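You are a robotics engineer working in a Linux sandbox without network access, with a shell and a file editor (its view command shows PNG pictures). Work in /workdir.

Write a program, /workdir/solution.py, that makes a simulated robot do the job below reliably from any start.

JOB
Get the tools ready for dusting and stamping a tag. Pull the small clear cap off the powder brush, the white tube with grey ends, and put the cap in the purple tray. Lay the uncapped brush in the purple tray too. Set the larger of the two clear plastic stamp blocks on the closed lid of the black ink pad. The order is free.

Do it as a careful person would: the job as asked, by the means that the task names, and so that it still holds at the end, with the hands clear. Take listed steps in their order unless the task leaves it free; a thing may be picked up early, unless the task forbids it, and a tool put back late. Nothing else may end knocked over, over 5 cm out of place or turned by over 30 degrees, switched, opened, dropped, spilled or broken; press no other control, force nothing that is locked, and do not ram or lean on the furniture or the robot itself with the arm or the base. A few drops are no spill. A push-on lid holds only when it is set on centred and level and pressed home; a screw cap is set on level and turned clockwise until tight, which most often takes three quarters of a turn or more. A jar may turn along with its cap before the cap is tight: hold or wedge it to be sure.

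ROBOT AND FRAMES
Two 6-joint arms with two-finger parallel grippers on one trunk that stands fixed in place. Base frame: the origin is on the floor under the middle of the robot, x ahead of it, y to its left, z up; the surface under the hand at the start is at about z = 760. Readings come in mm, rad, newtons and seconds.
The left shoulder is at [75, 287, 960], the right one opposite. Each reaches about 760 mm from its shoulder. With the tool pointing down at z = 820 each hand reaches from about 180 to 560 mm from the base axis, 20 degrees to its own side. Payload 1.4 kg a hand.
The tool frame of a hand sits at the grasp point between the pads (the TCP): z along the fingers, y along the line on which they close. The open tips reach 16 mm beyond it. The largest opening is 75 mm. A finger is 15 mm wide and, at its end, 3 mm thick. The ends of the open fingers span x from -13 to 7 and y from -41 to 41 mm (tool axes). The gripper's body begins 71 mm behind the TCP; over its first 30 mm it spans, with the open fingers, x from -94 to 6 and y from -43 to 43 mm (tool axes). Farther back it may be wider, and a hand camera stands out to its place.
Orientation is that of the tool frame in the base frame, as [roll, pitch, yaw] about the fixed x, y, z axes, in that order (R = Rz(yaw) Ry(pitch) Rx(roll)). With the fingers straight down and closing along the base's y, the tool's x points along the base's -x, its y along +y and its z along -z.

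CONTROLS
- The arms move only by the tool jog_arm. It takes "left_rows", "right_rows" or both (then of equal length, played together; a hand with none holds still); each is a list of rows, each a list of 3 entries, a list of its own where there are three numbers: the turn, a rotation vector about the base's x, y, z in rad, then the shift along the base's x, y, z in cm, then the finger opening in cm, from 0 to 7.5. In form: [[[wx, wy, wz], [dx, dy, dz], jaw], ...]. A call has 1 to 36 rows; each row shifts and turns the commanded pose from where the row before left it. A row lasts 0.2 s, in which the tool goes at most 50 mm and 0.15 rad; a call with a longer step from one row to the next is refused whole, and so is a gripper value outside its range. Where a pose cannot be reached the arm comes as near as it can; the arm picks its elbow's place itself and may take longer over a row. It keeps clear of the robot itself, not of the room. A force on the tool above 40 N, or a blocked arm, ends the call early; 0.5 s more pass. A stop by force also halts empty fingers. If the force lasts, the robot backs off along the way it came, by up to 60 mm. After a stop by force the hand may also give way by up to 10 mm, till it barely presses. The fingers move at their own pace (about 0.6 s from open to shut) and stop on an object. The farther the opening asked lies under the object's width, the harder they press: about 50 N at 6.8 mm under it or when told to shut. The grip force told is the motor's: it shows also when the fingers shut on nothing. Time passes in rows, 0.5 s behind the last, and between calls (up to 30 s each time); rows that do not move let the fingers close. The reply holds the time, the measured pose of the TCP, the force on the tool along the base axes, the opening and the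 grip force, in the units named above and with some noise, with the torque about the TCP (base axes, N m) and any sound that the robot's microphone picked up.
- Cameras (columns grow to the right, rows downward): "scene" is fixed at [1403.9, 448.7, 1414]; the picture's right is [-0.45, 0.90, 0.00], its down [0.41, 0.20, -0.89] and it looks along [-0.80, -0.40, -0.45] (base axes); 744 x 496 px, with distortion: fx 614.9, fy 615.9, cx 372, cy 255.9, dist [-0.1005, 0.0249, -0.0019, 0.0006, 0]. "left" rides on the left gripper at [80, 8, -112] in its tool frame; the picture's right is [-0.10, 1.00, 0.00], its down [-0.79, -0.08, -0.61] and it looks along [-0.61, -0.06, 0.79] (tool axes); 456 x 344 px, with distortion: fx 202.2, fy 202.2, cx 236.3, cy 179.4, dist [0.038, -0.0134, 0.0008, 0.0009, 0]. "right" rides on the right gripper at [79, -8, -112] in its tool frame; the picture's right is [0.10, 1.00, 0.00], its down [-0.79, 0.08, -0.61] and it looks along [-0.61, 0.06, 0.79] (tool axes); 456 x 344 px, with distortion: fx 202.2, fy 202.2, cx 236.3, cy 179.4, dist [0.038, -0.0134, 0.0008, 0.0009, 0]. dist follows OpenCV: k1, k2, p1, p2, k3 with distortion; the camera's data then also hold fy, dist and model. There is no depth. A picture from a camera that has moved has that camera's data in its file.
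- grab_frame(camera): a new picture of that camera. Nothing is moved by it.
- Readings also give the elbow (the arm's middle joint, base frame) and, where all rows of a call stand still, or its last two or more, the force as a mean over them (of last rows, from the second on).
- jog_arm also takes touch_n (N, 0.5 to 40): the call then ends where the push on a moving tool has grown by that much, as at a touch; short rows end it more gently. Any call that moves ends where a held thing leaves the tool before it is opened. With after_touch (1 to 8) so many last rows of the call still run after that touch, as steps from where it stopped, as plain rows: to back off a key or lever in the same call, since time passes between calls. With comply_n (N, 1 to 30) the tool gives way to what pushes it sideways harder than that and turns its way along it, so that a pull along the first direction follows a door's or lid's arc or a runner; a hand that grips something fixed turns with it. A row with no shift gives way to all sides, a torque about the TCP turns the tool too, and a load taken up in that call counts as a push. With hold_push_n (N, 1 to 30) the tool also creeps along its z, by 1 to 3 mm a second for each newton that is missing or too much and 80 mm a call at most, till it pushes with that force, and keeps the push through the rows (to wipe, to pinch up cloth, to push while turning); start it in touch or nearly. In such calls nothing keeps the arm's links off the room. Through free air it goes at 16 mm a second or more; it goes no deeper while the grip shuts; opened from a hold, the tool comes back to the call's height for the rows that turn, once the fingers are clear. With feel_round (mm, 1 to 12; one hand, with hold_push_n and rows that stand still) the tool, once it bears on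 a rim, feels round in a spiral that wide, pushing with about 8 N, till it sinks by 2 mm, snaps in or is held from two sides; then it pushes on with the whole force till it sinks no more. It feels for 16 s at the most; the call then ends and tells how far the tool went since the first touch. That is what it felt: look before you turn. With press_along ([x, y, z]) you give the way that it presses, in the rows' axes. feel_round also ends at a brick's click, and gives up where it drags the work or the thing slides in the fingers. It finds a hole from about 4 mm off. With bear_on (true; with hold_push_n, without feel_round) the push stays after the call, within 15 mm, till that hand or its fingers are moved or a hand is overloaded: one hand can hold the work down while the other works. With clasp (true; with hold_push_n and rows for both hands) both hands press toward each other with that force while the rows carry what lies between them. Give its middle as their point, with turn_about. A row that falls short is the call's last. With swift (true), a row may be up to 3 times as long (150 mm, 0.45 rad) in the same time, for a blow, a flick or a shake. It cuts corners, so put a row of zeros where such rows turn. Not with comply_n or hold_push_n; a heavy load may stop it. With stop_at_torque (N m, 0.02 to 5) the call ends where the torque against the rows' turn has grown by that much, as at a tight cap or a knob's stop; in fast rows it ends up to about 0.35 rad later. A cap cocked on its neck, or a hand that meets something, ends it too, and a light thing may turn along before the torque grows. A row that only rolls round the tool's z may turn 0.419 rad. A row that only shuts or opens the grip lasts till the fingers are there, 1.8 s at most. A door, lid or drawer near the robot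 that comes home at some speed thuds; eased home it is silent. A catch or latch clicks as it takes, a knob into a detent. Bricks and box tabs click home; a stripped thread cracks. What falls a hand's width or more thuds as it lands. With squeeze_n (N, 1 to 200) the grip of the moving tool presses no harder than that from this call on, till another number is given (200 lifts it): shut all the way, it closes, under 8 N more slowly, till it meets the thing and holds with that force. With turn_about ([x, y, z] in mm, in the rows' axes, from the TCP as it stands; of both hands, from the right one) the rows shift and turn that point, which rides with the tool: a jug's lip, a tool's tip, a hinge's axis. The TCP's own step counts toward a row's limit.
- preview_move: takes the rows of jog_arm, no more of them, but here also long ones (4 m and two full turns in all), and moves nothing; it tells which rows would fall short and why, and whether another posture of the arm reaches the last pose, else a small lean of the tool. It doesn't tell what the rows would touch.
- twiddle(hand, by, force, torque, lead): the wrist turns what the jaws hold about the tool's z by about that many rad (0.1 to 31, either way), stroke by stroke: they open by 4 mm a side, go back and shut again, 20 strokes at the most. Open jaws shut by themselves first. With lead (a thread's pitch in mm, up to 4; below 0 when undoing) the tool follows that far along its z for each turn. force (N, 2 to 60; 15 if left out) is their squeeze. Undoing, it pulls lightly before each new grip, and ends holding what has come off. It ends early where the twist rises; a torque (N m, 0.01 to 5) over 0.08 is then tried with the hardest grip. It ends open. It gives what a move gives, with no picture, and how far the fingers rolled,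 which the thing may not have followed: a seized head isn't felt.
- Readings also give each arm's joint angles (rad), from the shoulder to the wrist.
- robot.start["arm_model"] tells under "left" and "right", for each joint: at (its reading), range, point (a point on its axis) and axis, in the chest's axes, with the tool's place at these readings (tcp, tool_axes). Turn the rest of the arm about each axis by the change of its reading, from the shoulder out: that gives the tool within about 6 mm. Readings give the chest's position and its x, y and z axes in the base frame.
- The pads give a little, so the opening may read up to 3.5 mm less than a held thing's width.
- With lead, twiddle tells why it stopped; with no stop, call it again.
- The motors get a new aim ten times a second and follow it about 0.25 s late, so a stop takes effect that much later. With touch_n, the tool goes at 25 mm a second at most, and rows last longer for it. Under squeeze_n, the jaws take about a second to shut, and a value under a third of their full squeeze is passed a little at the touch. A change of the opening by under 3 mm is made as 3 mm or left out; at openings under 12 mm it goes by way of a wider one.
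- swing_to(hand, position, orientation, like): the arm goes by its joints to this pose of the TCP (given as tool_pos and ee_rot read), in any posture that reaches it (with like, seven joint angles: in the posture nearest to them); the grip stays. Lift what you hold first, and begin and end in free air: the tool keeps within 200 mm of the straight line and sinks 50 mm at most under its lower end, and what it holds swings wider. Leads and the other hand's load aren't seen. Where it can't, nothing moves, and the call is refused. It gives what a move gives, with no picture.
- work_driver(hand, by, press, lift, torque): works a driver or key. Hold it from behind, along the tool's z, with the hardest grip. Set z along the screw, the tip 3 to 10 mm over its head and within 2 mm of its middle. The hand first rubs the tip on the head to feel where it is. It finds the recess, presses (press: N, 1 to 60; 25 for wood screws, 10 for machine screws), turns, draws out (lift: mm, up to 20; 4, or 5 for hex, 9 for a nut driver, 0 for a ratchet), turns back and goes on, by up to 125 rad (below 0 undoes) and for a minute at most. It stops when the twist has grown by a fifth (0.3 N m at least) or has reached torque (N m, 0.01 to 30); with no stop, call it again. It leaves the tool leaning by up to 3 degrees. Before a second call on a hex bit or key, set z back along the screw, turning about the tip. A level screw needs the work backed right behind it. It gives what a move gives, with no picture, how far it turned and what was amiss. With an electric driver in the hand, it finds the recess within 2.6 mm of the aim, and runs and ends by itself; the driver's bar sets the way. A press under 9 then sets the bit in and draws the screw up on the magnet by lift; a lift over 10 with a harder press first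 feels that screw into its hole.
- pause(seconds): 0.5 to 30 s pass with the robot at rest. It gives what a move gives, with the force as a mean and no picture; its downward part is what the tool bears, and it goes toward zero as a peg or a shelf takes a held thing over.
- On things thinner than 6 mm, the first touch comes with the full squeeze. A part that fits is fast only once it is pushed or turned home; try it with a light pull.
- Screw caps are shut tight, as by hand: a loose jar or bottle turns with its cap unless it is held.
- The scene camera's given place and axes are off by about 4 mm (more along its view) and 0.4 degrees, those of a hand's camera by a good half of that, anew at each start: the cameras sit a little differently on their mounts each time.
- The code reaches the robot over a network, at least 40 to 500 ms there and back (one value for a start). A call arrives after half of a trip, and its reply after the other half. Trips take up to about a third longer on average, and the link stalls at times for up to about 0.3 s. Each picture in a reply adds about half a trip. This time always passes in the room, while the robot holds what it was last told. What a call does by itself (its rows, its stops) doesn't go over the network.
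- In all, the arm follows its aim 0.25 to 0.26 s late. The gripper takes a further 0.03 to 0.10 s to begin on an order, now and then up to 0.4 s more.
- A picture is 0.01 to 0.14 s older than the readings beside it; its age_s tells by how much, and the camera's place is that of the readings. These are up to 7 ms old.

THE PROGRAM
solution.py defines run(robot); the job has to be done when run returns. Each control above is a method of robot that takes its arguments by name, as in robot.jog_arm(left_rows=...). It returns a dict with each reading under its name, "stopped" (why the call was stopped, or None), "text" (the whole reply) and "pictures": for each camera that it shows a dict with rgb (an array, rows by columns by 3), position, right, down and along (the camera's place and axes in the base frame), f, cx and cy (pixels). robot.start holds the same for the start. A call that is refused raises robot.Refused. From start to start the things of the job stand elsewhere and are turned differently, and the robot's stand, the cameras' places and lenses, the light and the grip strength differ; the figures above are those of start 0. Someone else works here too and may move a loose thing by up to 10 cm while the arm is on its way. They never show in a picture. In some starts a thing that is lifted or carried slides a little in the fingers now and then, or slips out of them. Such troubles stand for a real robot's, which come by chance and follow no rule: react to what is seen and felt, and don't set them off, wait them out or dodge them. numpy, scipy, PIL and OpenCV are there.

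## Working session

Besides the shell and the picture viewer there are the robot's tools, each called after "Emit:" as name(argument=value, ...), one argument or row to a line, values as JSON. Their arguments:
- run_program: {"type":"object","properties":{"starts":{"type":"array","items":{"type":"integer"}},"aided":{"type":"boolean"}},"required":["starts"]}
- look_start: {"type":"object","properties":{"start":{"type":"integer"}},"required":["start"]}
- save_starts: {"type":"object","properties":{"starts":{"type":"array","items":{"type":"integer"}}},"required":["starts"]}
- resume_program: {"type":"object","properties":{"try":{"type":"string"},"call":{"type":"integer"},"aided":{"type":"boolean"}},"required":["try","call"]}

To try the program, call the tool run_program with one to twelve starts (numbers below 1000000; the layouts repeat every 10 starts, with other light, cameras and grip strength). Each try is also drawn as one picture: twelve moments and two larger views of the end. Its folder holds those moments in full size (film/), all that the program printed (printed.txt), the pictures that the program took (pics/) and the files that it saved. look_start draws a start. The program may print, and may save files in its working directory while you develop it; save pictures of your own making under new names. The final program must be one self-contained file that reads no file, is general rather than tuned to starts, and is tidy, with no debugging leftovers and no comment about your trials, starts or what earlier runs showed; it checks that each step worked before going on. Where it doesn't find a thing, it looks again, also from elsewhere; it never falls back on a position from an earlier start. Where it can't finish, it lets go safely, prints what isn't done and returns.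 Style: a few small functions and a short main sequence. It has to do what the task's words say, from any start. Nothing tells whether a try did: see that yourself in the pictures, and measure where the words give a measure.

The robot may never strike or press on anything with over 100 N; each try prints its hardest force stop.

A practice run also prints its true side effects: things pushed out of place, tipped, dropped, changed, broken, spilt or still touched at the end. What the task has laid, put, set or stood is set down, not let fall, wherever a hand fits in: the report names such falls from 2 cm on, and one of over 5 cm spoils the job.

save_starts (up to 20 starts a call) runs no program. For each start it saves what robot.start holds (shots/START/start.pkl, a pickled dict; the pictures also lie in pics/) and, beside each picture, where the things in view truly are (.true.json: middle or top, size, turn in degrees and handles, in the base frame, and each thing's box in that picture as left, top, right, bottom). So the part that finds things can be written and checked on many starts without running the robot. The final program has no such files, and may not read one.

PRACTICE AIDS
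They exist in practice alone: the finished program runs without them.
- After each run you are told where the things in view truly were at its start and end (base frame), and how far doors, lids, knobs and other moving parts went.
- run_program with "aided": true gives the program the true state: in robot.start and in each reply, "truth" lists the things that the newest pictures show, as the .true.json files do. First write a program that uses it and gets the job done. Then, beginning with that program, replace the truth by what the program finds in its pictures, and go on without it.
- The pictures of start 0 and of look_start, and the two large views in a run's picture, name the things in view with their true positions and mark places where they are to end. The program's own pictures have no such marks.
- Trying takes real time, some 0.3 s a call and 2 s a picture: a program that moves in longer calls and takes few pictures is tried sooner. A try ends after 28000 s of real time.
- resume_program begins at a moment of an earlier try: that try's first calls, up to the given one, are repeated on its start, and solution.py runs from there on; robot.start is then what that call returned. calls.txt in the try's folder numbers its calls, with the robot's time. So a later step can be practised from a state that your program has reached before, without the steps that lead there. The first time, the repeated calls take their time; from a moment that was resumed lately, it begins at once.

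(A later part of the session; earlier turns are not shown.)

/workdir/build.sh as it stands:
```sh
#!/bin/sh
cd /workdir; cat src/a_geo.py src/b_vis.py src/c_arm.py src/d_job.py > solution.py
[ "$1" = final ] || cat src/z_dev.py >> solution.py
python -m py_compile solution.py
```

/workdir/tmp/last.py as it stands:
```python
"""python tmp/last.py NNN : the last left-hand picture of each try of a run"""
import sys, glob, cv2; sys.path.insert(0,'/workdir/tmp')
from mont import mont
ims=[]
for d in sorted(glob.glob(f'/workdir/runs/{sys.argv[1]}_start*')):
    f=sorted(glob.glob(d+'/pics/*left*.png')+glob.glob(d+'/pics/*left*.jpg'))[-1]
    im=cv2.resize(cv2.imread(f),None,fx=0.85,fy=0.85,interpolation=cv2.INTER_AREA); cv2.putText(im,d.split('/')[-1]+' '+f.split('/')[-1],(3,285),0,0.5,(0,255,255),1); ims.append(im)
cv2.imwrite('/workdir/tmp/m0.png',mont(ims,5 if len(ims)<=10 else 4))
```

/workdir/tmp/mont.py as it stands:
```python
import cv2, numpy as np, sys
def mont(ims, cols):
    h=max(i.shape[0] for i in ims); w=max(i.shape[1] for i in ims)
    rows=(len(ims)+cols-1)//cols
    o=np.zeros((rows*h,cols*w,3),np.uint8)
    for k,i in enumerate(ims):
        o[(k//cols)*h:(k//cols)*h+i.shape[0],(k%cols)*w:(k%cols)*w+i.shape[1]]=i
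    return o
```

```bash
cd /workdir && ./build.sh final && diff tmp/final_v9.py solution.py; awk 'length>120' solution.py; rm -rf src_v10; cp -r src src_v10; cp solution.py tmp/final_v10.py; md5sum solution.py
```

```text
217a218
>     """Its rim is fitted, since the foot of its dull outer wall hardly shows."""
220c221
<     cloud = np.r_[rounded_box(160, 110, 14, 6), rounded_box(144, 94, 8, -14)]
---
>     cloud = rounded_box(160, 110, 14, 6)
231,232c232
<         inside = across(picture.purple, -2.5) - across(picture.purple, 3.5)
<         return (across(blue, -1.5) - across(blue, 1.5)) / 0.1 * ramp(inside, 0, 0.5)
---
>         return (across(blue, -1.5) - across(blue, 1.5)) / 0.1 * across(picture.purple, -2.5)
248,249c248,250
<         radii = self.radius - 1.5 * np.cos(8 * angles)
<         return [Edge(heading(angles) * radii[:, None], heading(angles), self.wall, 30)]
---
>         points = heading(angles) * (self.radius - 1.5 * np.cos(8 * angles))[:, None]
>         along = np.roll(points, -1, axis=0) - np.roll(points, 1, axis=0)
>         return [Edge(points, unit(np.cross(along, Z)), self.wall, 30)]
309,310c310,312
<     """Its x runs along it as it lies; one that stands looks, and is taken, much the same."""
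<     name, height, room, proof, give = "cap", 11.0, (50, 50), 0.42, np.array([1, 1, 0.15, 0.3, 0.3, 2])
---
>     """Its x runs along it as it lies. Upright, its middle is higher, but it looks, and is taken, much the same."""
>     name, height, upright, room = "cap", 11.0, 15.0, (50, 50)
>     proof, give = 0.42, np.array([1, 1, 0.15, 0.3, 0.3, 2])
652c654
< GRASPS = {STAMP: [pinch((0, 0, pitch / 10), pitch) for pitch in (0, 10, 20, 30)],
---
> GRASPS = {STAMP: [pinch((0, 0, abs(pitch) / 10), pitch) for pitch in range(-30, 31, 10)],
701,703c703,706
<     """The brush's poses in the tray, on the side away from the cap."""
<     side = -1 if apply(inv(tray), cap[:3, 3])[1] > 0 else 1
<     return lying(BRUSH, tray @ frame((0, 14 * side, TRAY.floor)), (0, 180))
---
>     """The brush's poses in the tray: on the side away from the cap, and farther out if that is near the middle."""
>     aside = apply(inv(tray), cap[:3, 3])[1]
>     lane = np.copysign(np.clip(34 - abs(aside), 14, 22), -aside)
>     return lying(BRUSH, tray @ frame((0, lane, TRAY.floor)), (0, 180))
941a945,946
>     if thing is CAP:
>         pose = bench.note(CAP, along_sight(pose, picture.eye, base[2, 3] + TRAY.floor + CAP.upright - pose[2, 3]))
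848fa4c4a7ac2897228587a8486e19a4  solution.py
```

Emit:
run_program(
  starts=[140,141,142,143,144,145,146,147,148,149],
)

```text
start 140: the program ran to its end; ended at 275 s after 179 calls; force stops 0; side effects: none; picture: runs/039_start140/film.png
truly, at the start (base frame, mm): anti-static powder brush middle [472.0, -137.0, 776.0], turned -143.0 degrees; powder tray top [607.0, 162.0, 763.0], turned 84.0 degrees; large clear stamp middle [394.0, -18.0, 766.0], turned 178.0 degrees; ink pad lid middle [290.0, -191.0, 772.0], turned -135.0 degrees; gel pen middle [162.0, -621.0, 764.0], turned -137.0 degrees; heat tool cord middle [399.0, -616.0, 768.0]; tweezer arm middle [489.0, -485.0, 768.0], turned to -0.0 degrees (shut 0.0, open 4.0); cross-lock tweezers middle [507.0, -493.0, 770.0], turned -51.0 degrees; gel pen middle [226.0, -704.0, 764.0], turned -128.0 degrees; heat tool middle [539.0, -397.0, 792.0], turned -35.0 degrees; watermark ink pad middle [290.0, -191.0, 767.0], turned -135.0 degrees; heat tool switch middle [531.0, -357.0, 792.0], turned to -0.0 degrees (shut 0.0, open -22.0); card strip middle [35.0, -672.0, 760.0], turned -132.0 degrees; card strip middle [81.0, -718.0, 760.0], turned -137.0 degrees; wire stand middle [593.0, -435.0, 773.0], turned to -0.0 degrees (shut 0.0, open 62.0); brush cap middle [494.0, -187.0, 774.0], turned -143.0 degrees
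truly, at the end (base frame, mm): anti-static powder brush middle [626.0, 166.0, 779.0], turned 13.0 degrees; powder tray top [606.0, 162.0, 763.0], turned 84.0 degrees; large clear stamp middle [290.0, -192.0, 784.0], turned -160.0 degrees; ink pad lid middle [290.0, -191.0, 772.0], turned -135.0 degrees; watermark ink pad middle [290.0, -191.0, 767.0], turned -135.0 degrees; heat tool switch middle [531.0, -357.0, 792.0], turned to -0.0 degrees (shut 0.0, open -22.0); heat tool middle [539.0, -397.0, 792.0], turned -35.0 degrees; tweezer arm middle [489.0, -485.0, 768.0], turned to -0.0 degrees (shut 0.0, open 4.0); cross-lock tweezers middle [507.0, -493.0, 770.0], turned -51.0 degrees; heat tool cord middle [399.0, -616.0, 768.0]; gel pen middle [162.0, -621.0, 764.0], turned -137.0 degrees; wire stand middle [593.0, -435.0, 773.0], turned to -0.0 degrees (shut 0.0, open 62.0); gel pen middle [226.0, -704.0, 764.0], turned -128.0 degrees; card strip middle [35.0, -672.0, 760.0], turned -132.0 degrees; brush cap middle [574.0, 117.0, 778.0], turned -32.0 degrees; card strip middle [81.0, -718.0, 760.0], turned -137.0 degrees
truly, parts that move: tweezer arm turns from 0 (shut) to 4 (open) degrees: -0 at the start, -0 to -0 on the way, -0 at the end; heat tool switch turns from 0 (shut) to -22 (open) degrees: -0 at the start, -0 to -0 on the way, -0 at the end; wire stand turns from 0 (shut) to 62 (open) degrees: -0 at the start, -0 to -0 on the way, -0 at the end; left powder box latch turns from 0 (shut) to 100 (open) degrees: -0 at the start, -0 to -0 on the way, -0 at the end; right powder box latch turns from 0 (shut) to 100 (open) degrees: -0 at the start, -0 to -0 on the way, -0 at the end
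Setback while trying to set the large stamp on the ink pad: the right hand stopped in row 13 (right hand): the held thing left the tool; the commanded pose is now the measured one

start 141: the program ran to its end; ended at 235 s after 162 calls; force stops 0; side effects: none; picture: runs/039_start141/film.png
truly, at the start (base frame, mm): anti-static powder brush middle [542.0, -137.0, 776.0], turned -143.0 degrees; powder tray top [682.0, 103.0, 763.0], turned 21.0 degrees; large clear stamp middle [257.0, -128.0, 766.0], turned -96.0 degrees; ink pad lid middle [361.0, -191.0, 772.0], turned -135.0 degrees; watermark ink pad middle [361.0, -191.0, 767.0], turned -135.0 degrees; brush cap middle [565.0, -187.0, 774.0], turned -143.0 degrees; heat tool switch middle [602.0, -357.0, 792.0], turned to -0.0 degrees (shut 0.0, open -22.0); heat tool middle [610.0, -397.0, 792.0], turned -35.0 degrees; tweezer arm middle [560.0, -485.0, 768.0], turned to -0.0 degrees (shut 0.0, open 4.0); cross-lock tweezers middle [577.0, -493.0, 770.0], turned -51.0 degrees
truly, at the end (base frame, mm): anti-static powder brush middle [697.0, 75.0, 779.0], turned -79.0 degrees; powder tray top [688.0, 104.0, 763.0], turned 21.0 degrees; large clear stamp middle [360.0, -191.0, 784.0], turned -104.0 degrees; ink pad lid middle [361.0, -191.0, 772.0], turned -135.0 degrees; watermark ink pad middle [361.0, -191.0, 767.0], turned -135.0 degrees; gel pen middle [233.0, -621.0, 764.0], turned -137.0 degrees; heat tool cord middle [470.0, -616.0, 768.0]; tweezer arm middle [560.0, -485.0, 768.0], turned to -0.0 degrees (shut 0.0, open 4.0); cross-lock tweezers middle [577.0, -493.0, 770.0], turned -51.0 degrees; heat tool middle [610.0, -397.0, 792.0], turned -35.0 degrees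; heat tool switch middle [602.0, -357.0, 792.0], turned to -0.0 degrees (shut 0.0, open -22.0); gel pen middle [296.0, -705.0, 764.0], turned -128.0 degrees; card strip middle [106.0, -672.0, 760.0], turned -132.0 degrees; card strip middle [152.0, -718.0, 760.0], turned -137.0 degrees; wire stand middle [663.0, -435.0, 773.0], turned to -0.0 degrees (shut 0.0, open 62.0)
truly, parts that move: heat tool switch turns from 0 (shut) to -22 (open) degrees: -0 at the start, -0 to -0 on the way, -0 at the end; tweezer arm turns from 0 (shut) to 4 (open) degrees: -0 at the start, -0 to -0 on the way, -0 at the end; wire stand turns from 0 (shut) to 62 (open) degrees: -0 at the start, -0 to -0 on the way, -0 at the end; right powder box latch turns from 0 (shut) to 100 (open) degrees: -0 at the start, -0 to -0 on the way, -0 at the end; left powder box latch turns from 0 (shut) to 100 (open) degrees: -0 at the start, -0 to -0 on the way, -0 at the end

start 142: the program ran to its end; ended at 269 s after 168 calls; force stops 0; side effects: none; picture: runs/039_start142/film.png
truly, at the start (base frame, mm): anti-static powder brush middle [542.0, -137.0, 776.0], turned -143.0 degrees; powder tray top [636.0, 232.0, 763.0], turned 42.0 degrees; large clear stamp middle [397.0, -76.0, 766.0], turned 100.0 degrees; ink pad lid middle [361.0, -191.0, 772.0], turned -135.0 degrees; watermark ink pad middle [361.0, -191.0, 767.0], turned -135.0 degrees; brush cap middle [565.0, -187.0, 774.0], turned -143.0 degrees; powder tray middle [636.0, 232.0, 770.0], turned 42.0 degrees; heat tool switch middle [602.0, -357.0, 792.0], turned to -0.0 degrees (shut 0.0, open -22.0); heat tool middle [610.0, -397.0, 792.0], turned -35.0 degrees
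truly, at the end (base frame, mm): anti-static powder brush middle [654.0, 213.0, 779.0], turned -75.0 degrees; powder tray top [639.0, 232.0, 763.0], turned 42.0 degrees; large clear stamp middle [357.0, -192.0, 784.0], turned 112.0 degrees; ink pad lid middle [361.0, -191.0, 772.0], turned -135.0 degrees; watermark ink pad middle [361.0, -191.0, 767.0], turned -135.0 degrees; gel pen middle [233.0, -621.0, 764.0], turned -137.0 degrees; tweezer arm middle [560.0, -485.0, 768.0], turned to -0.0 degrees (shut 0.0, open 4.0); heat tool cord middle [470.0, -616.0, 768.0]; cross-lock tweezers middle [577.0, -493.0, 770.0], turned -51.0 degrees; heat tool middle [610.0, -397.0, 792.0], turned -35.0 degrees; heat tool switch middle [602.0, -357.0, 792.0], turned to -0.0 degrees (shut 0.0, open -22.0); gel pen middle [296.0, -704.0, 764.0], turned -128.0 degrees; card strip middle [106.0, -672.0, 760.0], turned -132.0 degrees; brush cap middle [580.0, 220.0, 778.0], turned -37.0 degrees; card strip middle [152.0, -718.0, 760.0], turned -137.0 degrees; wire stand middle [663.0, -435.0, 773.0], turned to -0.0 degrees (shut 0.0, open 62.0)
truly, parts that move: heat tool switch turns from 0 (shut) to -22 (open) degrees: -0 at the start, -0 to -0 on the way, -0 at the end; tweezer arm turns from 0 (shut) to 4 (open) degrees: -0 at the start, -0 to -0 on the way, -0 at the end; wire stand turns from 0 (shut) to 62 (open) degrees: -0 at the start, -0 to -0 on the way, -0 at the end; right powder box latch turns from 0 (shut) to 100 (open) degrees: -0 at the start, -0 to -0 on the way, -0 at the end; left powder box latch turns from 0 (shut) to 100 (open) degrees: -0 at the start, -0 to -0 on the way, -0 at the end
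Setback while trying to set the large stamp on the ink pad: the large stamp has moved

start 143: the program ran to its end; ended at 229 s after 156 calls; force stops 0; side effects: none; picture: runs/039_start143/film.png
truly, at the start (base frame, mm): anti-static powder brush middle [472.0, -137.0, 776.0], turned -143.0 degrees; powder tray top [532.0, 168.0, 763.0], turned -21.0 degrees; large clear stamp middle [369.0, 47.0, 766.0], turned -142.0 degrees; ink pad lid middle [290.0, -191.0, 772.0], turned -135.0 degrees; gel pen middle [162.0, -621.0, 764.0], turned -137.0 degrees; heat tool cord middle [399.0, -616.0, 768.0]; tweezer arm middle [489.0, -485.0, 768.0], turned to -0.0 degrees (shut 0.0, open 4.0); cross-lock tweezers middle [507.0, -493.0, 770.0], turned -51.0 degrees; powder tray middle [532.0, 168.0, 770.0], turned -21.0 degrees; gel pen middle [226.0, -705.0, 764.0], turned -128.0 degrees; heat tool middle [539.0, -397.0, 792.0], turned -35.0 degrees; heat tool switch middle [531.0, -357.0, 792.0], turned to -0.0 degrees (shut 0.0, open -22.0); watermark ink pad middle [290.0, -191.0, 767.0], turned -135.0 degrees; card strip middle [35.0, -672.0, 760.0], turned -132.0 degrees; card strip middle [81.0, -718.0, 760.0], turned -137.0 degrees; wire stand middle [593.0, -435.0, 773.0], turned to -0.0 degrees (shut 0.0, open 62.0)
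truly, at the end (base frame, mm): anti-static powder brush middle [537.0, 195.0, 779.0], turned 80.0 degrees; powder tray top [532.0, 168.0, 763.0], turned -21.0 degrees; large clear stamp middle [287.0, -191.0, 784.0], turned -140.0 degrees; ink pad lid middle [290.0, -189.0, 772.0], turned -135.0 degrees; watermark ink pad middle [290.0, -189.0, 767.0], turned -135.0 degrees; tweezer arm middle [489.0, -485.0, 768.0], turned to -0.0 degrees (shut 0.0, open 4.0); heat tool middle [539.0, -397.0, 792.0], turned -35.0 degrees; heat tool switch middle [531.0, -357.0, 792.0], turned to -0.0 degrees (shut 0.0, open -22.0); cross-lock tweezers middle [507.0, -493.0, 770.0], turned -51.0 degrees; gel pen middle [162.0, -621.0, 764.0], turned -137.0 degrees; heat tool cord middle [399.0, -616.0, 768.0]; brush cap middle [474.0, 167.0, 778.0], turned -82.0 degrees; wire stand middle [593.0, -435.0, 773.0], turned to -0.0 degrees (shut 0.0, open 62.0); gel pen middle [226.0, -705.0, 764.0], turned -128.0 degrees; powder tray middle [532.0, 168.0, 770.0], turned -21.0 degrees; card strip middle [35.0, -672.0, 760.0], turned -132.0 degrees
truly, parts that move: tweezer arm turns from 0 (shut) to 4 (open) degrees: -0 at the start, -0 to -0 on the way, -0 at the end; heat tool switch turns from 0 (shut) to -22 (open) degrees: -0 at the start, -0 to -0 on the way, -0 at the end; wire stand turns from 0 (shut) to 62 (open) degrees: -0 at the start, -0 to -0 on the way, -0 at the end; left powder box latch turns from 0 (shut) to 100 (open) degrees: -0 at the start, -0 to -0 on the way, -0 at the end; right powder box latch turns from 0 (shut) to 100 (open) degrees: -0 at the start, -0 to -0 on the way, -0 at the end

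start 144: the program ran to its end; ended at 252 s after 163 calls; force stops 0; side effects: none; picture: runs/039_start144/film.png
truly, at the start (base frame, mm): anti-static powder brush middle [542.0, -66.0, 776.0], turned -143.0 degrees; powder tray top [662.0, 228.0, 763.0], turned 59.0 degrees; large clear stamp middle [392.0, 82.0, 766.0], turned 131.0 degrees; ink pad lid middle [361.0, -120.0, 772.0], turned -135.0 degrees; gel pen middle [233.0, -550.0, 764.0], turned -137.0 degrees; gel pen middle [296.0, -634.0, 764.0], turned -128.0 degrees; heat tool cord middle [470.0, -545.0, 768.0]; card strip middle [106.0, -601.0, 760.0], turned -132.0 degrees; card strip middle [152.0, -647.0, 760.0], turned -137.0 degrees; tweezer arm middle [560.0, -414.0, 768.0], turned to -0.0 degrees (shut 0.0, open 4.0); watermark ink pad middle [361.0, -120.0, 767.0], turned -135.0 degrees; cross-lock tweezers middle [577.0, -422.0, 770.0], turned -51.0 degrees; punch lever middle [318.0, -785.0, 818.0], turned to -0.0 degrees (shut 0.0, open 18.0); heat tool middle [610.0, -326.0, 792.0], turned -35.0 degrees; circle punch middle [317.0, -784.0, 785.0], turned 135.0 degrees; heat tool switch middle [602.0, -286.0, 792.0], turned to -0.0 degrees (shut 0.0, open -22.0)
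truly, at the end (base frame, mm): anti-static powder brush middle [685.0, 211.0, 779.0], turned -41.0 degrees; powder tray top [666.0, 229.0, 763.0], turned 59.0 degrees; large clear stamp middle [358.0, -125.0, 784.0], turned 131.0 degrees; ink pad lid middle [361.0, -120.0, 772.0], turned -135.0 degrees; gel pen middle [233.0, -550.0, 764.0], turned -137.0 degrees; heat tool cord middle [470.0, -545.0, 768.0]; watermark ink pad middle [361.0, -120.0, 767.0], turned -135.0 degrees; gel pen middle [296.0, -634.0, 764.0], turned -128.0 degrees; card strip middle [106.0, -601.0, 760.0], turned -132.0 degrees; tweezer arm middle [560.0, -414.0, 768.0], turned to -0.0 degrees (shut 0.0, open 4.0); cross-lock tweezers middle [577.0, -422.0, 770.0], turned -51.0 degrees; card strip middle [152.0, -647.0, 760.0], turned -137.0 degrees; heat tool middle [610.0, -326.0, 792.0], turned -35.0 degrees; heat tool switch middle [602.0, -286.0, 792.0], turned to -0.0 degrees (shut 0.0, open -22.0); wire stand middle [663.0, -364.0, 773.0], turned to -0.0 degrees (shut 0.0, open 62.0); brush cap middle [620.0, 197.0, 778.0], turned 12.0 degrees
truly, parts that move: tweezer arm turns from 0 (shut) to 4 (open) degrees: -0 at the start, -0 to -0 on the way, -0 at the end; punch lever turns from 0 (shut) to 18 (open) degrees: -0 at the start, -0 to -0 on the way, -0 at the end; heat tool switch turns from 0 (shut) to -22 (open) degrees: -0 at the start, -0 to -0 on the way, -0 at the end; wire stand turns from 0 (shut) to 62 (open) degrees: -0 at the start, -0 to -0 on the way, -0 at the end; right powder box latch turns from 0 (shut) to 100 (open) degrees: -0 at the start, -0 to -0 on the way, -0 at the end; left powder box latch turns from 0 (shut) to 100 (open) degrees: -0 at the start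, -0 to -0 on the way, -0 at the end

start 145: the program ran to its end; ended at 257 s after 146 calls; force stops 0; side effects: none; picture: runs/039_start145/film.png
truly, at the start (base frame, mm): anti-static powder brush middle [472.0, -66.0, 776.0], turned -143.0 degrees; powder tray top [540.0, 130.0, 763.0], turned 162.0 degrees; large clear stamp middle [267.0, 26.0, 766.0], turned -31.0 degrees; ink pad lid middle [290.0, -120.0, 772.0], turned -135.0 degrees; gel pen middle [162.0, -550.0, 764.0], turned -137.0 degrees; heat tool cord middle [399.0, -545.0, 768.0]; gel pen middle [226.0, -634.0, 764.0], turned -128.0 degrees; powder tray middle [540.0, 130.0, 770.0], turned 162.0 degrees; tweezer arm middle [489.0, -414.0, 768.0], turned to -0.0 degrees (shut 0.0, open 4.0); watermark ink pad middle [290.0, -120.0, 767.0], turned -135.0 degrees; cross-lock tweezers middle [507.0, -422.0, 770.0], turned -51.0 degrees; heat tool middle [539.0, -326.0, 792.0], turned -35.0 degrees; brush cap middle [494.0, -116.0, 774.0], turned -143.0 degrees; punch lever middle [247.0, -785.0, 818.0], turned to -0.0 degrees (shut 0.0, open 18.0); heat tool switch middle [531.0, -286.0, 792.0], turned to -0.0 degrees (shut 0.0, open -22.0); circle punch middle [246.0, -784.0, 785.0], turned 135.0 degrees
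truly, at the end (base frame, mm): anti-static powder brush middle [547.0, 143.0, 779.0], turned 96.0 degrees; powder tray top [541.0, 130.0, 763.0], turned 162.0 degrees; large clear stamp middle [290.0, -116.0, 784.0], turned -30.0 degrees; ink pad lid middle [290.0, -114.0, 772.0], turned -134.0 degrees; gel pen middle [162.0, -550.0, 764.0], turned -137.0 degrees; heat tool cord middle [399.0, -545.0, 768.0]; tweezer arm middle [489.0, -414.0, 768.0], turned to -0.0 degrees (shut 0.0, open 4.0); cross-lock tweezers middle [507.0, -422.0, 770.0], turned -51.0 degrees; heat tool middle [539.0, -326.0, 792.0], turned -35.0 degrees; heat tool switch middle [531.0, -286.0, 792.0], turned to -0.0 degrees (shut 0.0, open -22.0); gel pen middle [226.0, -634.0, 764.0], turned -128.0 degrees; watermark ink pad middle [290.0, -114.0, 767.0], turned -134.0 degrees; wire stand middle [593.0, -364.0, 773.0], turned to -0.0 degrees (shut 0.0, open 62.0); brush cap middle [483.0, 123.0, 778.0], turned -82.0 degrees; card strip middle [81.0, -647.0, 760.0], turned -137.0 degrees; gift tag middle [594.0, -552.0, 763.0], turned -129.0 degrees
truly, parts that move: tweezer arm turns from 0 (shut) to 4 (open) degrees: -0 at the start, -0 to -0 on the way, -0 at the end; punch lever turns from 0 (shut) to 18 (open) degrees: -0 at the start, -0 to -0 on the way, -0 at the end; heat tool switch turns from 0 (shut) to -22 (open) degrees: -0 at the start, -0 to -0 on the way, -0 at the end; wire stand turns from 0 (shut) to 62 (open) degrees: -0 at the start, -0 to -0 on the way, -0 at the end; right powder box latch turns from 0 (shut) to 100 (open) degrees: -0 at the start, -0 to -0 on the way, -0 at the end; left powder box latch turns from 0 (shut) to 100 (open) degrees: -0 at the start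, -0 to -0 on the way, -0 at the end

start 146: the program ran to its end; ended at 280 s after 167 calls; force stops 0; side effects: none; picture: runs/039_start146/film.png
truly, at the start (base frame, mm): anti-static powder brush middle [507.0, -102.0, 776.0], turned -143.0 degrees; powder tray top [589.0, 244.0, 763.0], turned -159.0 degrees; large clear stamp middle [366.0, 47.0, 766.0], turned 91.0 degrees; ink pad lid middle [325.0, -155.0, 772.0], turned -135.0 degrees; gel pen middle [197.0, -585.0, 764.0], turned -137.0 degrees; heat tool cord middle [434.0, -581.0, 768.0]; gel pen middle [261.0, -669.0, 764.0], turned -128.0 degrees; tweezer arm middle [525.0, -450.0, 768.0], turned to -0.0 degrees (shut 0.0, open 4.0); powder tray middle [589.0, 244.0, 770.0], turned -159.0 degrees; cross-lock tweezers middle [542.0, -458.0, 770.0], turned -51.0 degrees; card strip middle [71.0, -636.0, 760.0], turned -132.0 degrees; card strip middle [117.0, -682.0, 760.0], turned -137.0 degrees; heat tool middle [575.0, -362.0, 792.0], turned -35.0 degrees; watermark ink pad middle [325.0, -155.0, 767.0], turned -135.0 degrees; heat tool switch middle [566.0, -321.0, 792.0], turned to -0.0 degrees (shut 0.0, open -22.0); punch lever middle [283.0, -820.0, 818.0], turned to -0.0 degrees (shut 0.0, open 18.0)
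truly, at the end (base frame, mm): anti-static powder brush middle [576.0, 261.0, 779.0], turned 121.0 degrees; powder tray top [588.0, 243.0, 763.0], turned -159.0 degrees; large clear stamp middle [322.0, -158.0, 784.0], turned 85.0 degrees; ink pad lid middle [326.0, -155.0, 772.0], turned -135.0 degrees; gel pen middle [197.0, -585.0, 764.0], turned -137.0 degrees; watermark ink pad middle [326.0, -155.0, 767.0], turned -135.0 degrees; heat tool cord middle [434.0, -581.0, 768.0]; tweezer arm middle [525.0, -450.0, 768.0], turned to -0.0 degrees (shut 0.0, open 4.0); cross-lock tweezers middle [542.0, -458.0, 770.0], turned -51.0 degrees; heat tool middle [575.0, -362.0, 792.0], turned -35.0 degrees; heat tool switch middle [566.0, -321.0, 792.0], turned to -0.0 degrees (shut 0.0, open -22.0); gel pen middle [261.0, -669.0, 764.0], turned -128.0 degrees; brush cap middle [549.0, 202.0, 778.0], turned -62.0 degrees; card strip middle [71.0, -636.0, 760.0], turned -132.0 degrees; card strip middle [117.0, -682.0, 760.0], turned -137.0 degrees; powder tray middle [588.0, 243.0, 770.0], turned -159.0 degrees
truly, parts that move: tweezer arm turns from 0 (shut) to 4 (open) degrees: -0 at the start, -0 to -0 on the way, -0 at the end; heat tool switch turns from 0 (shut) to -22 (open) degrees: -0 at the start, -0 to -0 on the way, -0 at the end; punch lever turns from 0 (shut) to 18 (open) degrees: -0 at the start, -0 to -0 on the way, -0 at the end; left powder box latch turns from 0 (shut) to 100 (open) degrees: -0 at the start, -0 to -0 on the way, -0 at the end; wire stand turns from 0 (shut) to 62 (open) degrees: -0 at the start, -0 to -0 on the way, -0 at the end; right powder box latch turns from 0 (shut) to 100 (open) degrees: -0 at the start, -0 to -0 on the way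, -0 at the end
Setback while trying to set the large stamp on the ink pad: the large stamp is not where it was

start 147: the program ran to its end; ended at 222 s after 162 calls; force stops 0; side effects: none; picture: runs/039_start147/film.png
truly, at the start (base frame, mm): anti-static powder brush middle [507.0, -173.0, 776.0], turned -143.0 degrees; powder tray top [655.0, 92.0, 763.0], turned -116.0 degrees; large clear stamp middle [237.0, -139.0, 766.0], turned 121.0 degrees; ink pad lid middle [325.0, -226.0, 772.0], turned -135.0 degrees; watermark ink pad middle [325.0, -226.0, 767.0], turned -135.0 degrees; brush cap middle [529.0, -222.0, 774.0], turned -143.0 degrees; heat tool switch middle [566.0, -392.0, 792.0], turned to -0.0 degrees (shut 0.0, open -22.0); heat tool middle [575.0, -432.0, 792.0], turned -35.0 degrees; powder tray middle [655.0, 92.0, 770.0], turned -116.0 degrees
truly, at the end (base frame, mm): anti-static powder brush middle [678.0, 76.0, 779.0], turned -40.0 degrees; powder tray top [658.0, 92.0, 763.0], turned -116.0 degrees; large clear stamp middle [321.0, -228.0, 784.0], turned 122.0 degrees; ink pad lid middle [325.0, -226.0, 772.0], turned -135.0 degrees; watermark ink pad middle [325.0, -226.0, 767.0], turned -135.0 degrees; heat tool switch middle [566.0, -392.0, 792.0], turned to -0.0 degrees (shut 0.0, open -22.0); heat tool middle [575.0, -432.0, 792.0], turned -35.0 degrees; gel pen middle [197.0, -656.0, 764.0], turned -137.0 degrees; heat tool cord middle [434.0, -651.0, 768.0]; gel pen middle [261.0, -740.0, 764.0], turned -128.0 degrees; wire stand middle [628.0, -470.0, 773.0], turned to -0.0 degrees (shut 0.0, open 62.0); card strip middle [71.0, -707.0, 760.0], turned -132.0 degrees; card strip middle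 [117.0, -753.0, 760.0], turned -137.0 degrees
truly, parts that move: heat tool switch turns from 0 (shut) to -22 (open) degrees: -0 at the start, -0 to -0 on the way, -0 at the end; tweezer arm turns from 0 (shut) to 4 (open) degrees: -0 at the start, -0 to -0 on the way, -0 at the end; wire stand turns from 0 (shut) to 62 (open) degrees: -0 at the start, -0 to -0 on the way, -0 at the end; right powder box latch turns from 0 (shut) to 100 (open) degrees: -0 at the start, -0 to -0 on the way, -0 at the end; left powder box latch turns from 0 (shut) to 100 (open) degrees: -0 at the start, -0 to -0 on the way, -0 at the end

start 148: the program ran to its end; ended at 281 s after 161 calls; force stops 0; side effects: none; picture: runs/039_start148/film.png
truly, at the start (base frame, mm): anti-static powder brush middle [507.0, -102.0, 776.0], turned -143.0 degrees; powder tray top [517.0, 173.0, 763.0], turned 125.0 degrees; large clear stamp middle [254.0, -90.0, 766.0], turned -107.0 degrees; ink pad lid middle [325.0, -155.0, 772.0], turned -135.0 degrees; watermark ink pad middle [325.0, -155.0, 767.0], turned -135.0 degrees; powder tray middle [517.0, 173.0, 770.0], turned 125.0 degrees; brush cap middle [529.0, -151.0, 774.0], turned -143.0 degrees; heat tool switch middle [566.0, -321.0, 792.0], turned to -0.0 degrees (shut 0.0, open -22.0); heat tool middle [575.0, -362.0, 792.0], turned -35.0 degrees; cross-lock tweezers middle [542.0, -458.0, 770.0], turned -51.0 degrees; tweezer arm middle [525.0, -450.0, 768.0], turned to -0.0 degrees (shut 0.0, open 4.0)
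truly, at the end (base frame, mm): anti-static powder brush middle [507.0, 170.0, 779.0], turned 52.0 degrees; powder tray top [519.0, 173.0, 763.0], turned 125.0 degrees; large clear stamp middle [324.0, -157.0, 784.0], turned -103.0 degrees; ink pad lid middle [325.0, -154.0, 772.0], turned -135.0 degrees; gel pen middle [197.0, -585.0, 764.0], turned -137.0 degrees; watermark ink pad middle [325.0, -154.0, 767.0], turned -135.0 degrees; heat tool cord middle [434.0, -581.0, 768.0]; tweezer arm middle [525.0, -450.0, 768.0], turned to -0.0 degrees (shut 0.0, open 4.0); cross-lock tweezers middle [542.0, -458.0, 770.0], turned -51.0 degrees; heat tool middle [575.0, -362.0, 792.0], turned -35.0 degrees; heat tool switch middle [566.0, -321.0, 792.0], turned to -0.0 degrees (shut 0.0, open -22.0); gel pen middle [261.0, -669.0, 764.0], turned -128.0 degrees; powder tray middle [519.0, 173.0, 770.0], turned 125.0 degrees; wire stand middle [628.0, -400.0, 773.0], turned to -0.0 degrees (shut 0.0, open 62.0); brush cap middle [564.0, 148.0, 778.0], turned 15.0 degrees
truly, parts that move: heat tool switch turns from 0 (shut) to -22 (open) degrees: -0 at the start, -0 to -0 on the way, -0 at the end; tweezer arm turns from 0 (shut) to 4 (open) degrees: -0 at the start, -0 to -0 on the way, -0 at the end; wire stand turns from 0 (shut) to 62 (open) degrees: -0 at the start, -0 to -0 on the way, -0 at the end; right powder box latch turns from 0 (shut) to 100 (open) degrees: -0 at the start, -0 to -0 on the way, -0 at the end; left powder box latch turns from 0 (shut) to 100 (open) degrees: -0 at the start, -0 to -0 on the way, -0 at the end

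start 149: the program ran to its end; ended at 228 s after 169 calls; force stops 0; side effects: none; picture: runs/039_start149/film.png
truly, at the start (base frame, mm): anti-static powder brush middle [472.0, -137.0, 776.0], turned -143.0 degrees; powder tray top [626.0, 128.0, 763.0], turned -145.0 degrees; large clear stamp middle [386.0, 28.0, 766.0], turned 72.0 degrees; ink pad lid middle [290.0, -191.0, 772.0], turned -135.0 degrees; gel pen middle [162.0, -621.0, 764.0], turned -137.0 degrees; heat tool cord middle [399.0, -616.0, 768.0]; gel pen middle [226.0, -704.0, 764.0], turned -128.0 degrees; tweezer arm middle [489.0, -485.0, 768.0], turned to -0.0 degrees (shut 0.0, open 4.0); cross-lock tweezers middle [507.0, -493.0, 770.0], turned -51.0 degrees; heat tool middle [539.0, -397.0, 792.0], turned -35.0 degrees; card strip middle [35.0, -672.0, 760.0], turned -132.0 degrees; heat tool switch middle [531.0, -357.0, 792.0], turned to -0.0 degrees (shut 0.0, open -22.0); card strip middle [81.0, -718.0, 760.0], turned -137.0 degrees; watermark ink pad middle [290.0, -191.0, 767.0], turned -135.0 degrees; powder tray middle [626.0, 128.0, 770.0], turned -145.0 degrees; brush cap middle [494.0, -187.0, 774.0], turned -143.0 degrees
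truly, at the end (base frame, mm): anti-static powder brush middle [636.0, 117.0, 779.0], turned 139.0 degrees; powder tray top [626.0, 130.0, 763.0], turned -145.0 degrees; large clear stamp middle [283.0, -191.0, 784.0], turned 77.0 degrees; ink pad lid middle [290.0, -191.0, 772.0], turned -135.0 degrees; watermark ink pad middle [290.0, -191.0, 767.0], turned -135.0 degrees; tweezer arm middle [489.0, -485.0, 768.0], turned to -0.0 degrees (shut 0.0, open 4.0); heat tool middle [539.0, -397.0, 792.0], turned -35.0 degrees; cross-lock tweezers middle [507.0, -493.0, 770.0], turned -51.0 degrees; heat tool switch middle [531.0, -357.0, 792.0], turned to -0.0 degrees (shut 0.0, open -22.0); gel pen middle [162.0, -621.0, 764.0], turned -137.0 degrees; heat tool cord middle [399.0, -616.0, 768.0]; wire stand middle [593.0, -435.0, 773.0], turned to -0.0 degrees (shut 0.0, open 62.0); gel pen middle [226.0, -704.0, 764.0], turned -128.0 degrees; card strip middle [35.0, -672.0, 760.0], turned -132.0 degrees; card strip middle [81.0, -718.0, 760.0], turned -137.0 degrees; brush cap middle [568.0, 124.0, 778.0], turned -45.0 degrees
truly, parts that move: tweezer arm turns from 0 (shut) to 4 (open) degrees: -0 at the start, -0 to -0 on the way, -0 at the end; heat tool switch turns from 0 (shut) to -22 (open) degrees: -0 at the start, -0 to -0 on the way, -0 at the end; wire stand turns from 0 (shut) to 62 (open) degrees: -0 at the start, -0 to -0 on the way, -0 at the end; punch lever turns from 0 (shut) to 18 (open) degrees: -0 at the start, -0 to -0 on the way, -0 at the end; left powder box latch turns from 0 (shut) to 100 (open) degrees: -0 at the start, -0 to -0 on the way, -0 at the end; right powder box latch turns from 0 (shut) to 100 (open) degrees: -0 at the start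, -0 to -0 on the way, -0 at the end
```

```bash
cd /workdir && OMP_NUM_THREADS=1 python tmp/last.py 039; cat runs/039_*/printed.txt
```

```text
Setback while trying to set the large stamp on the ink pad: the right hand stopped in row 13 (right hand): the held thing left the tool; the commanded pose is now the measured one
Setback while trying to set the large stamp on the ink pad: the large stamp has moved
Setback while trying to set the large stamp on the ink pad: the large stamp is not where it was
```

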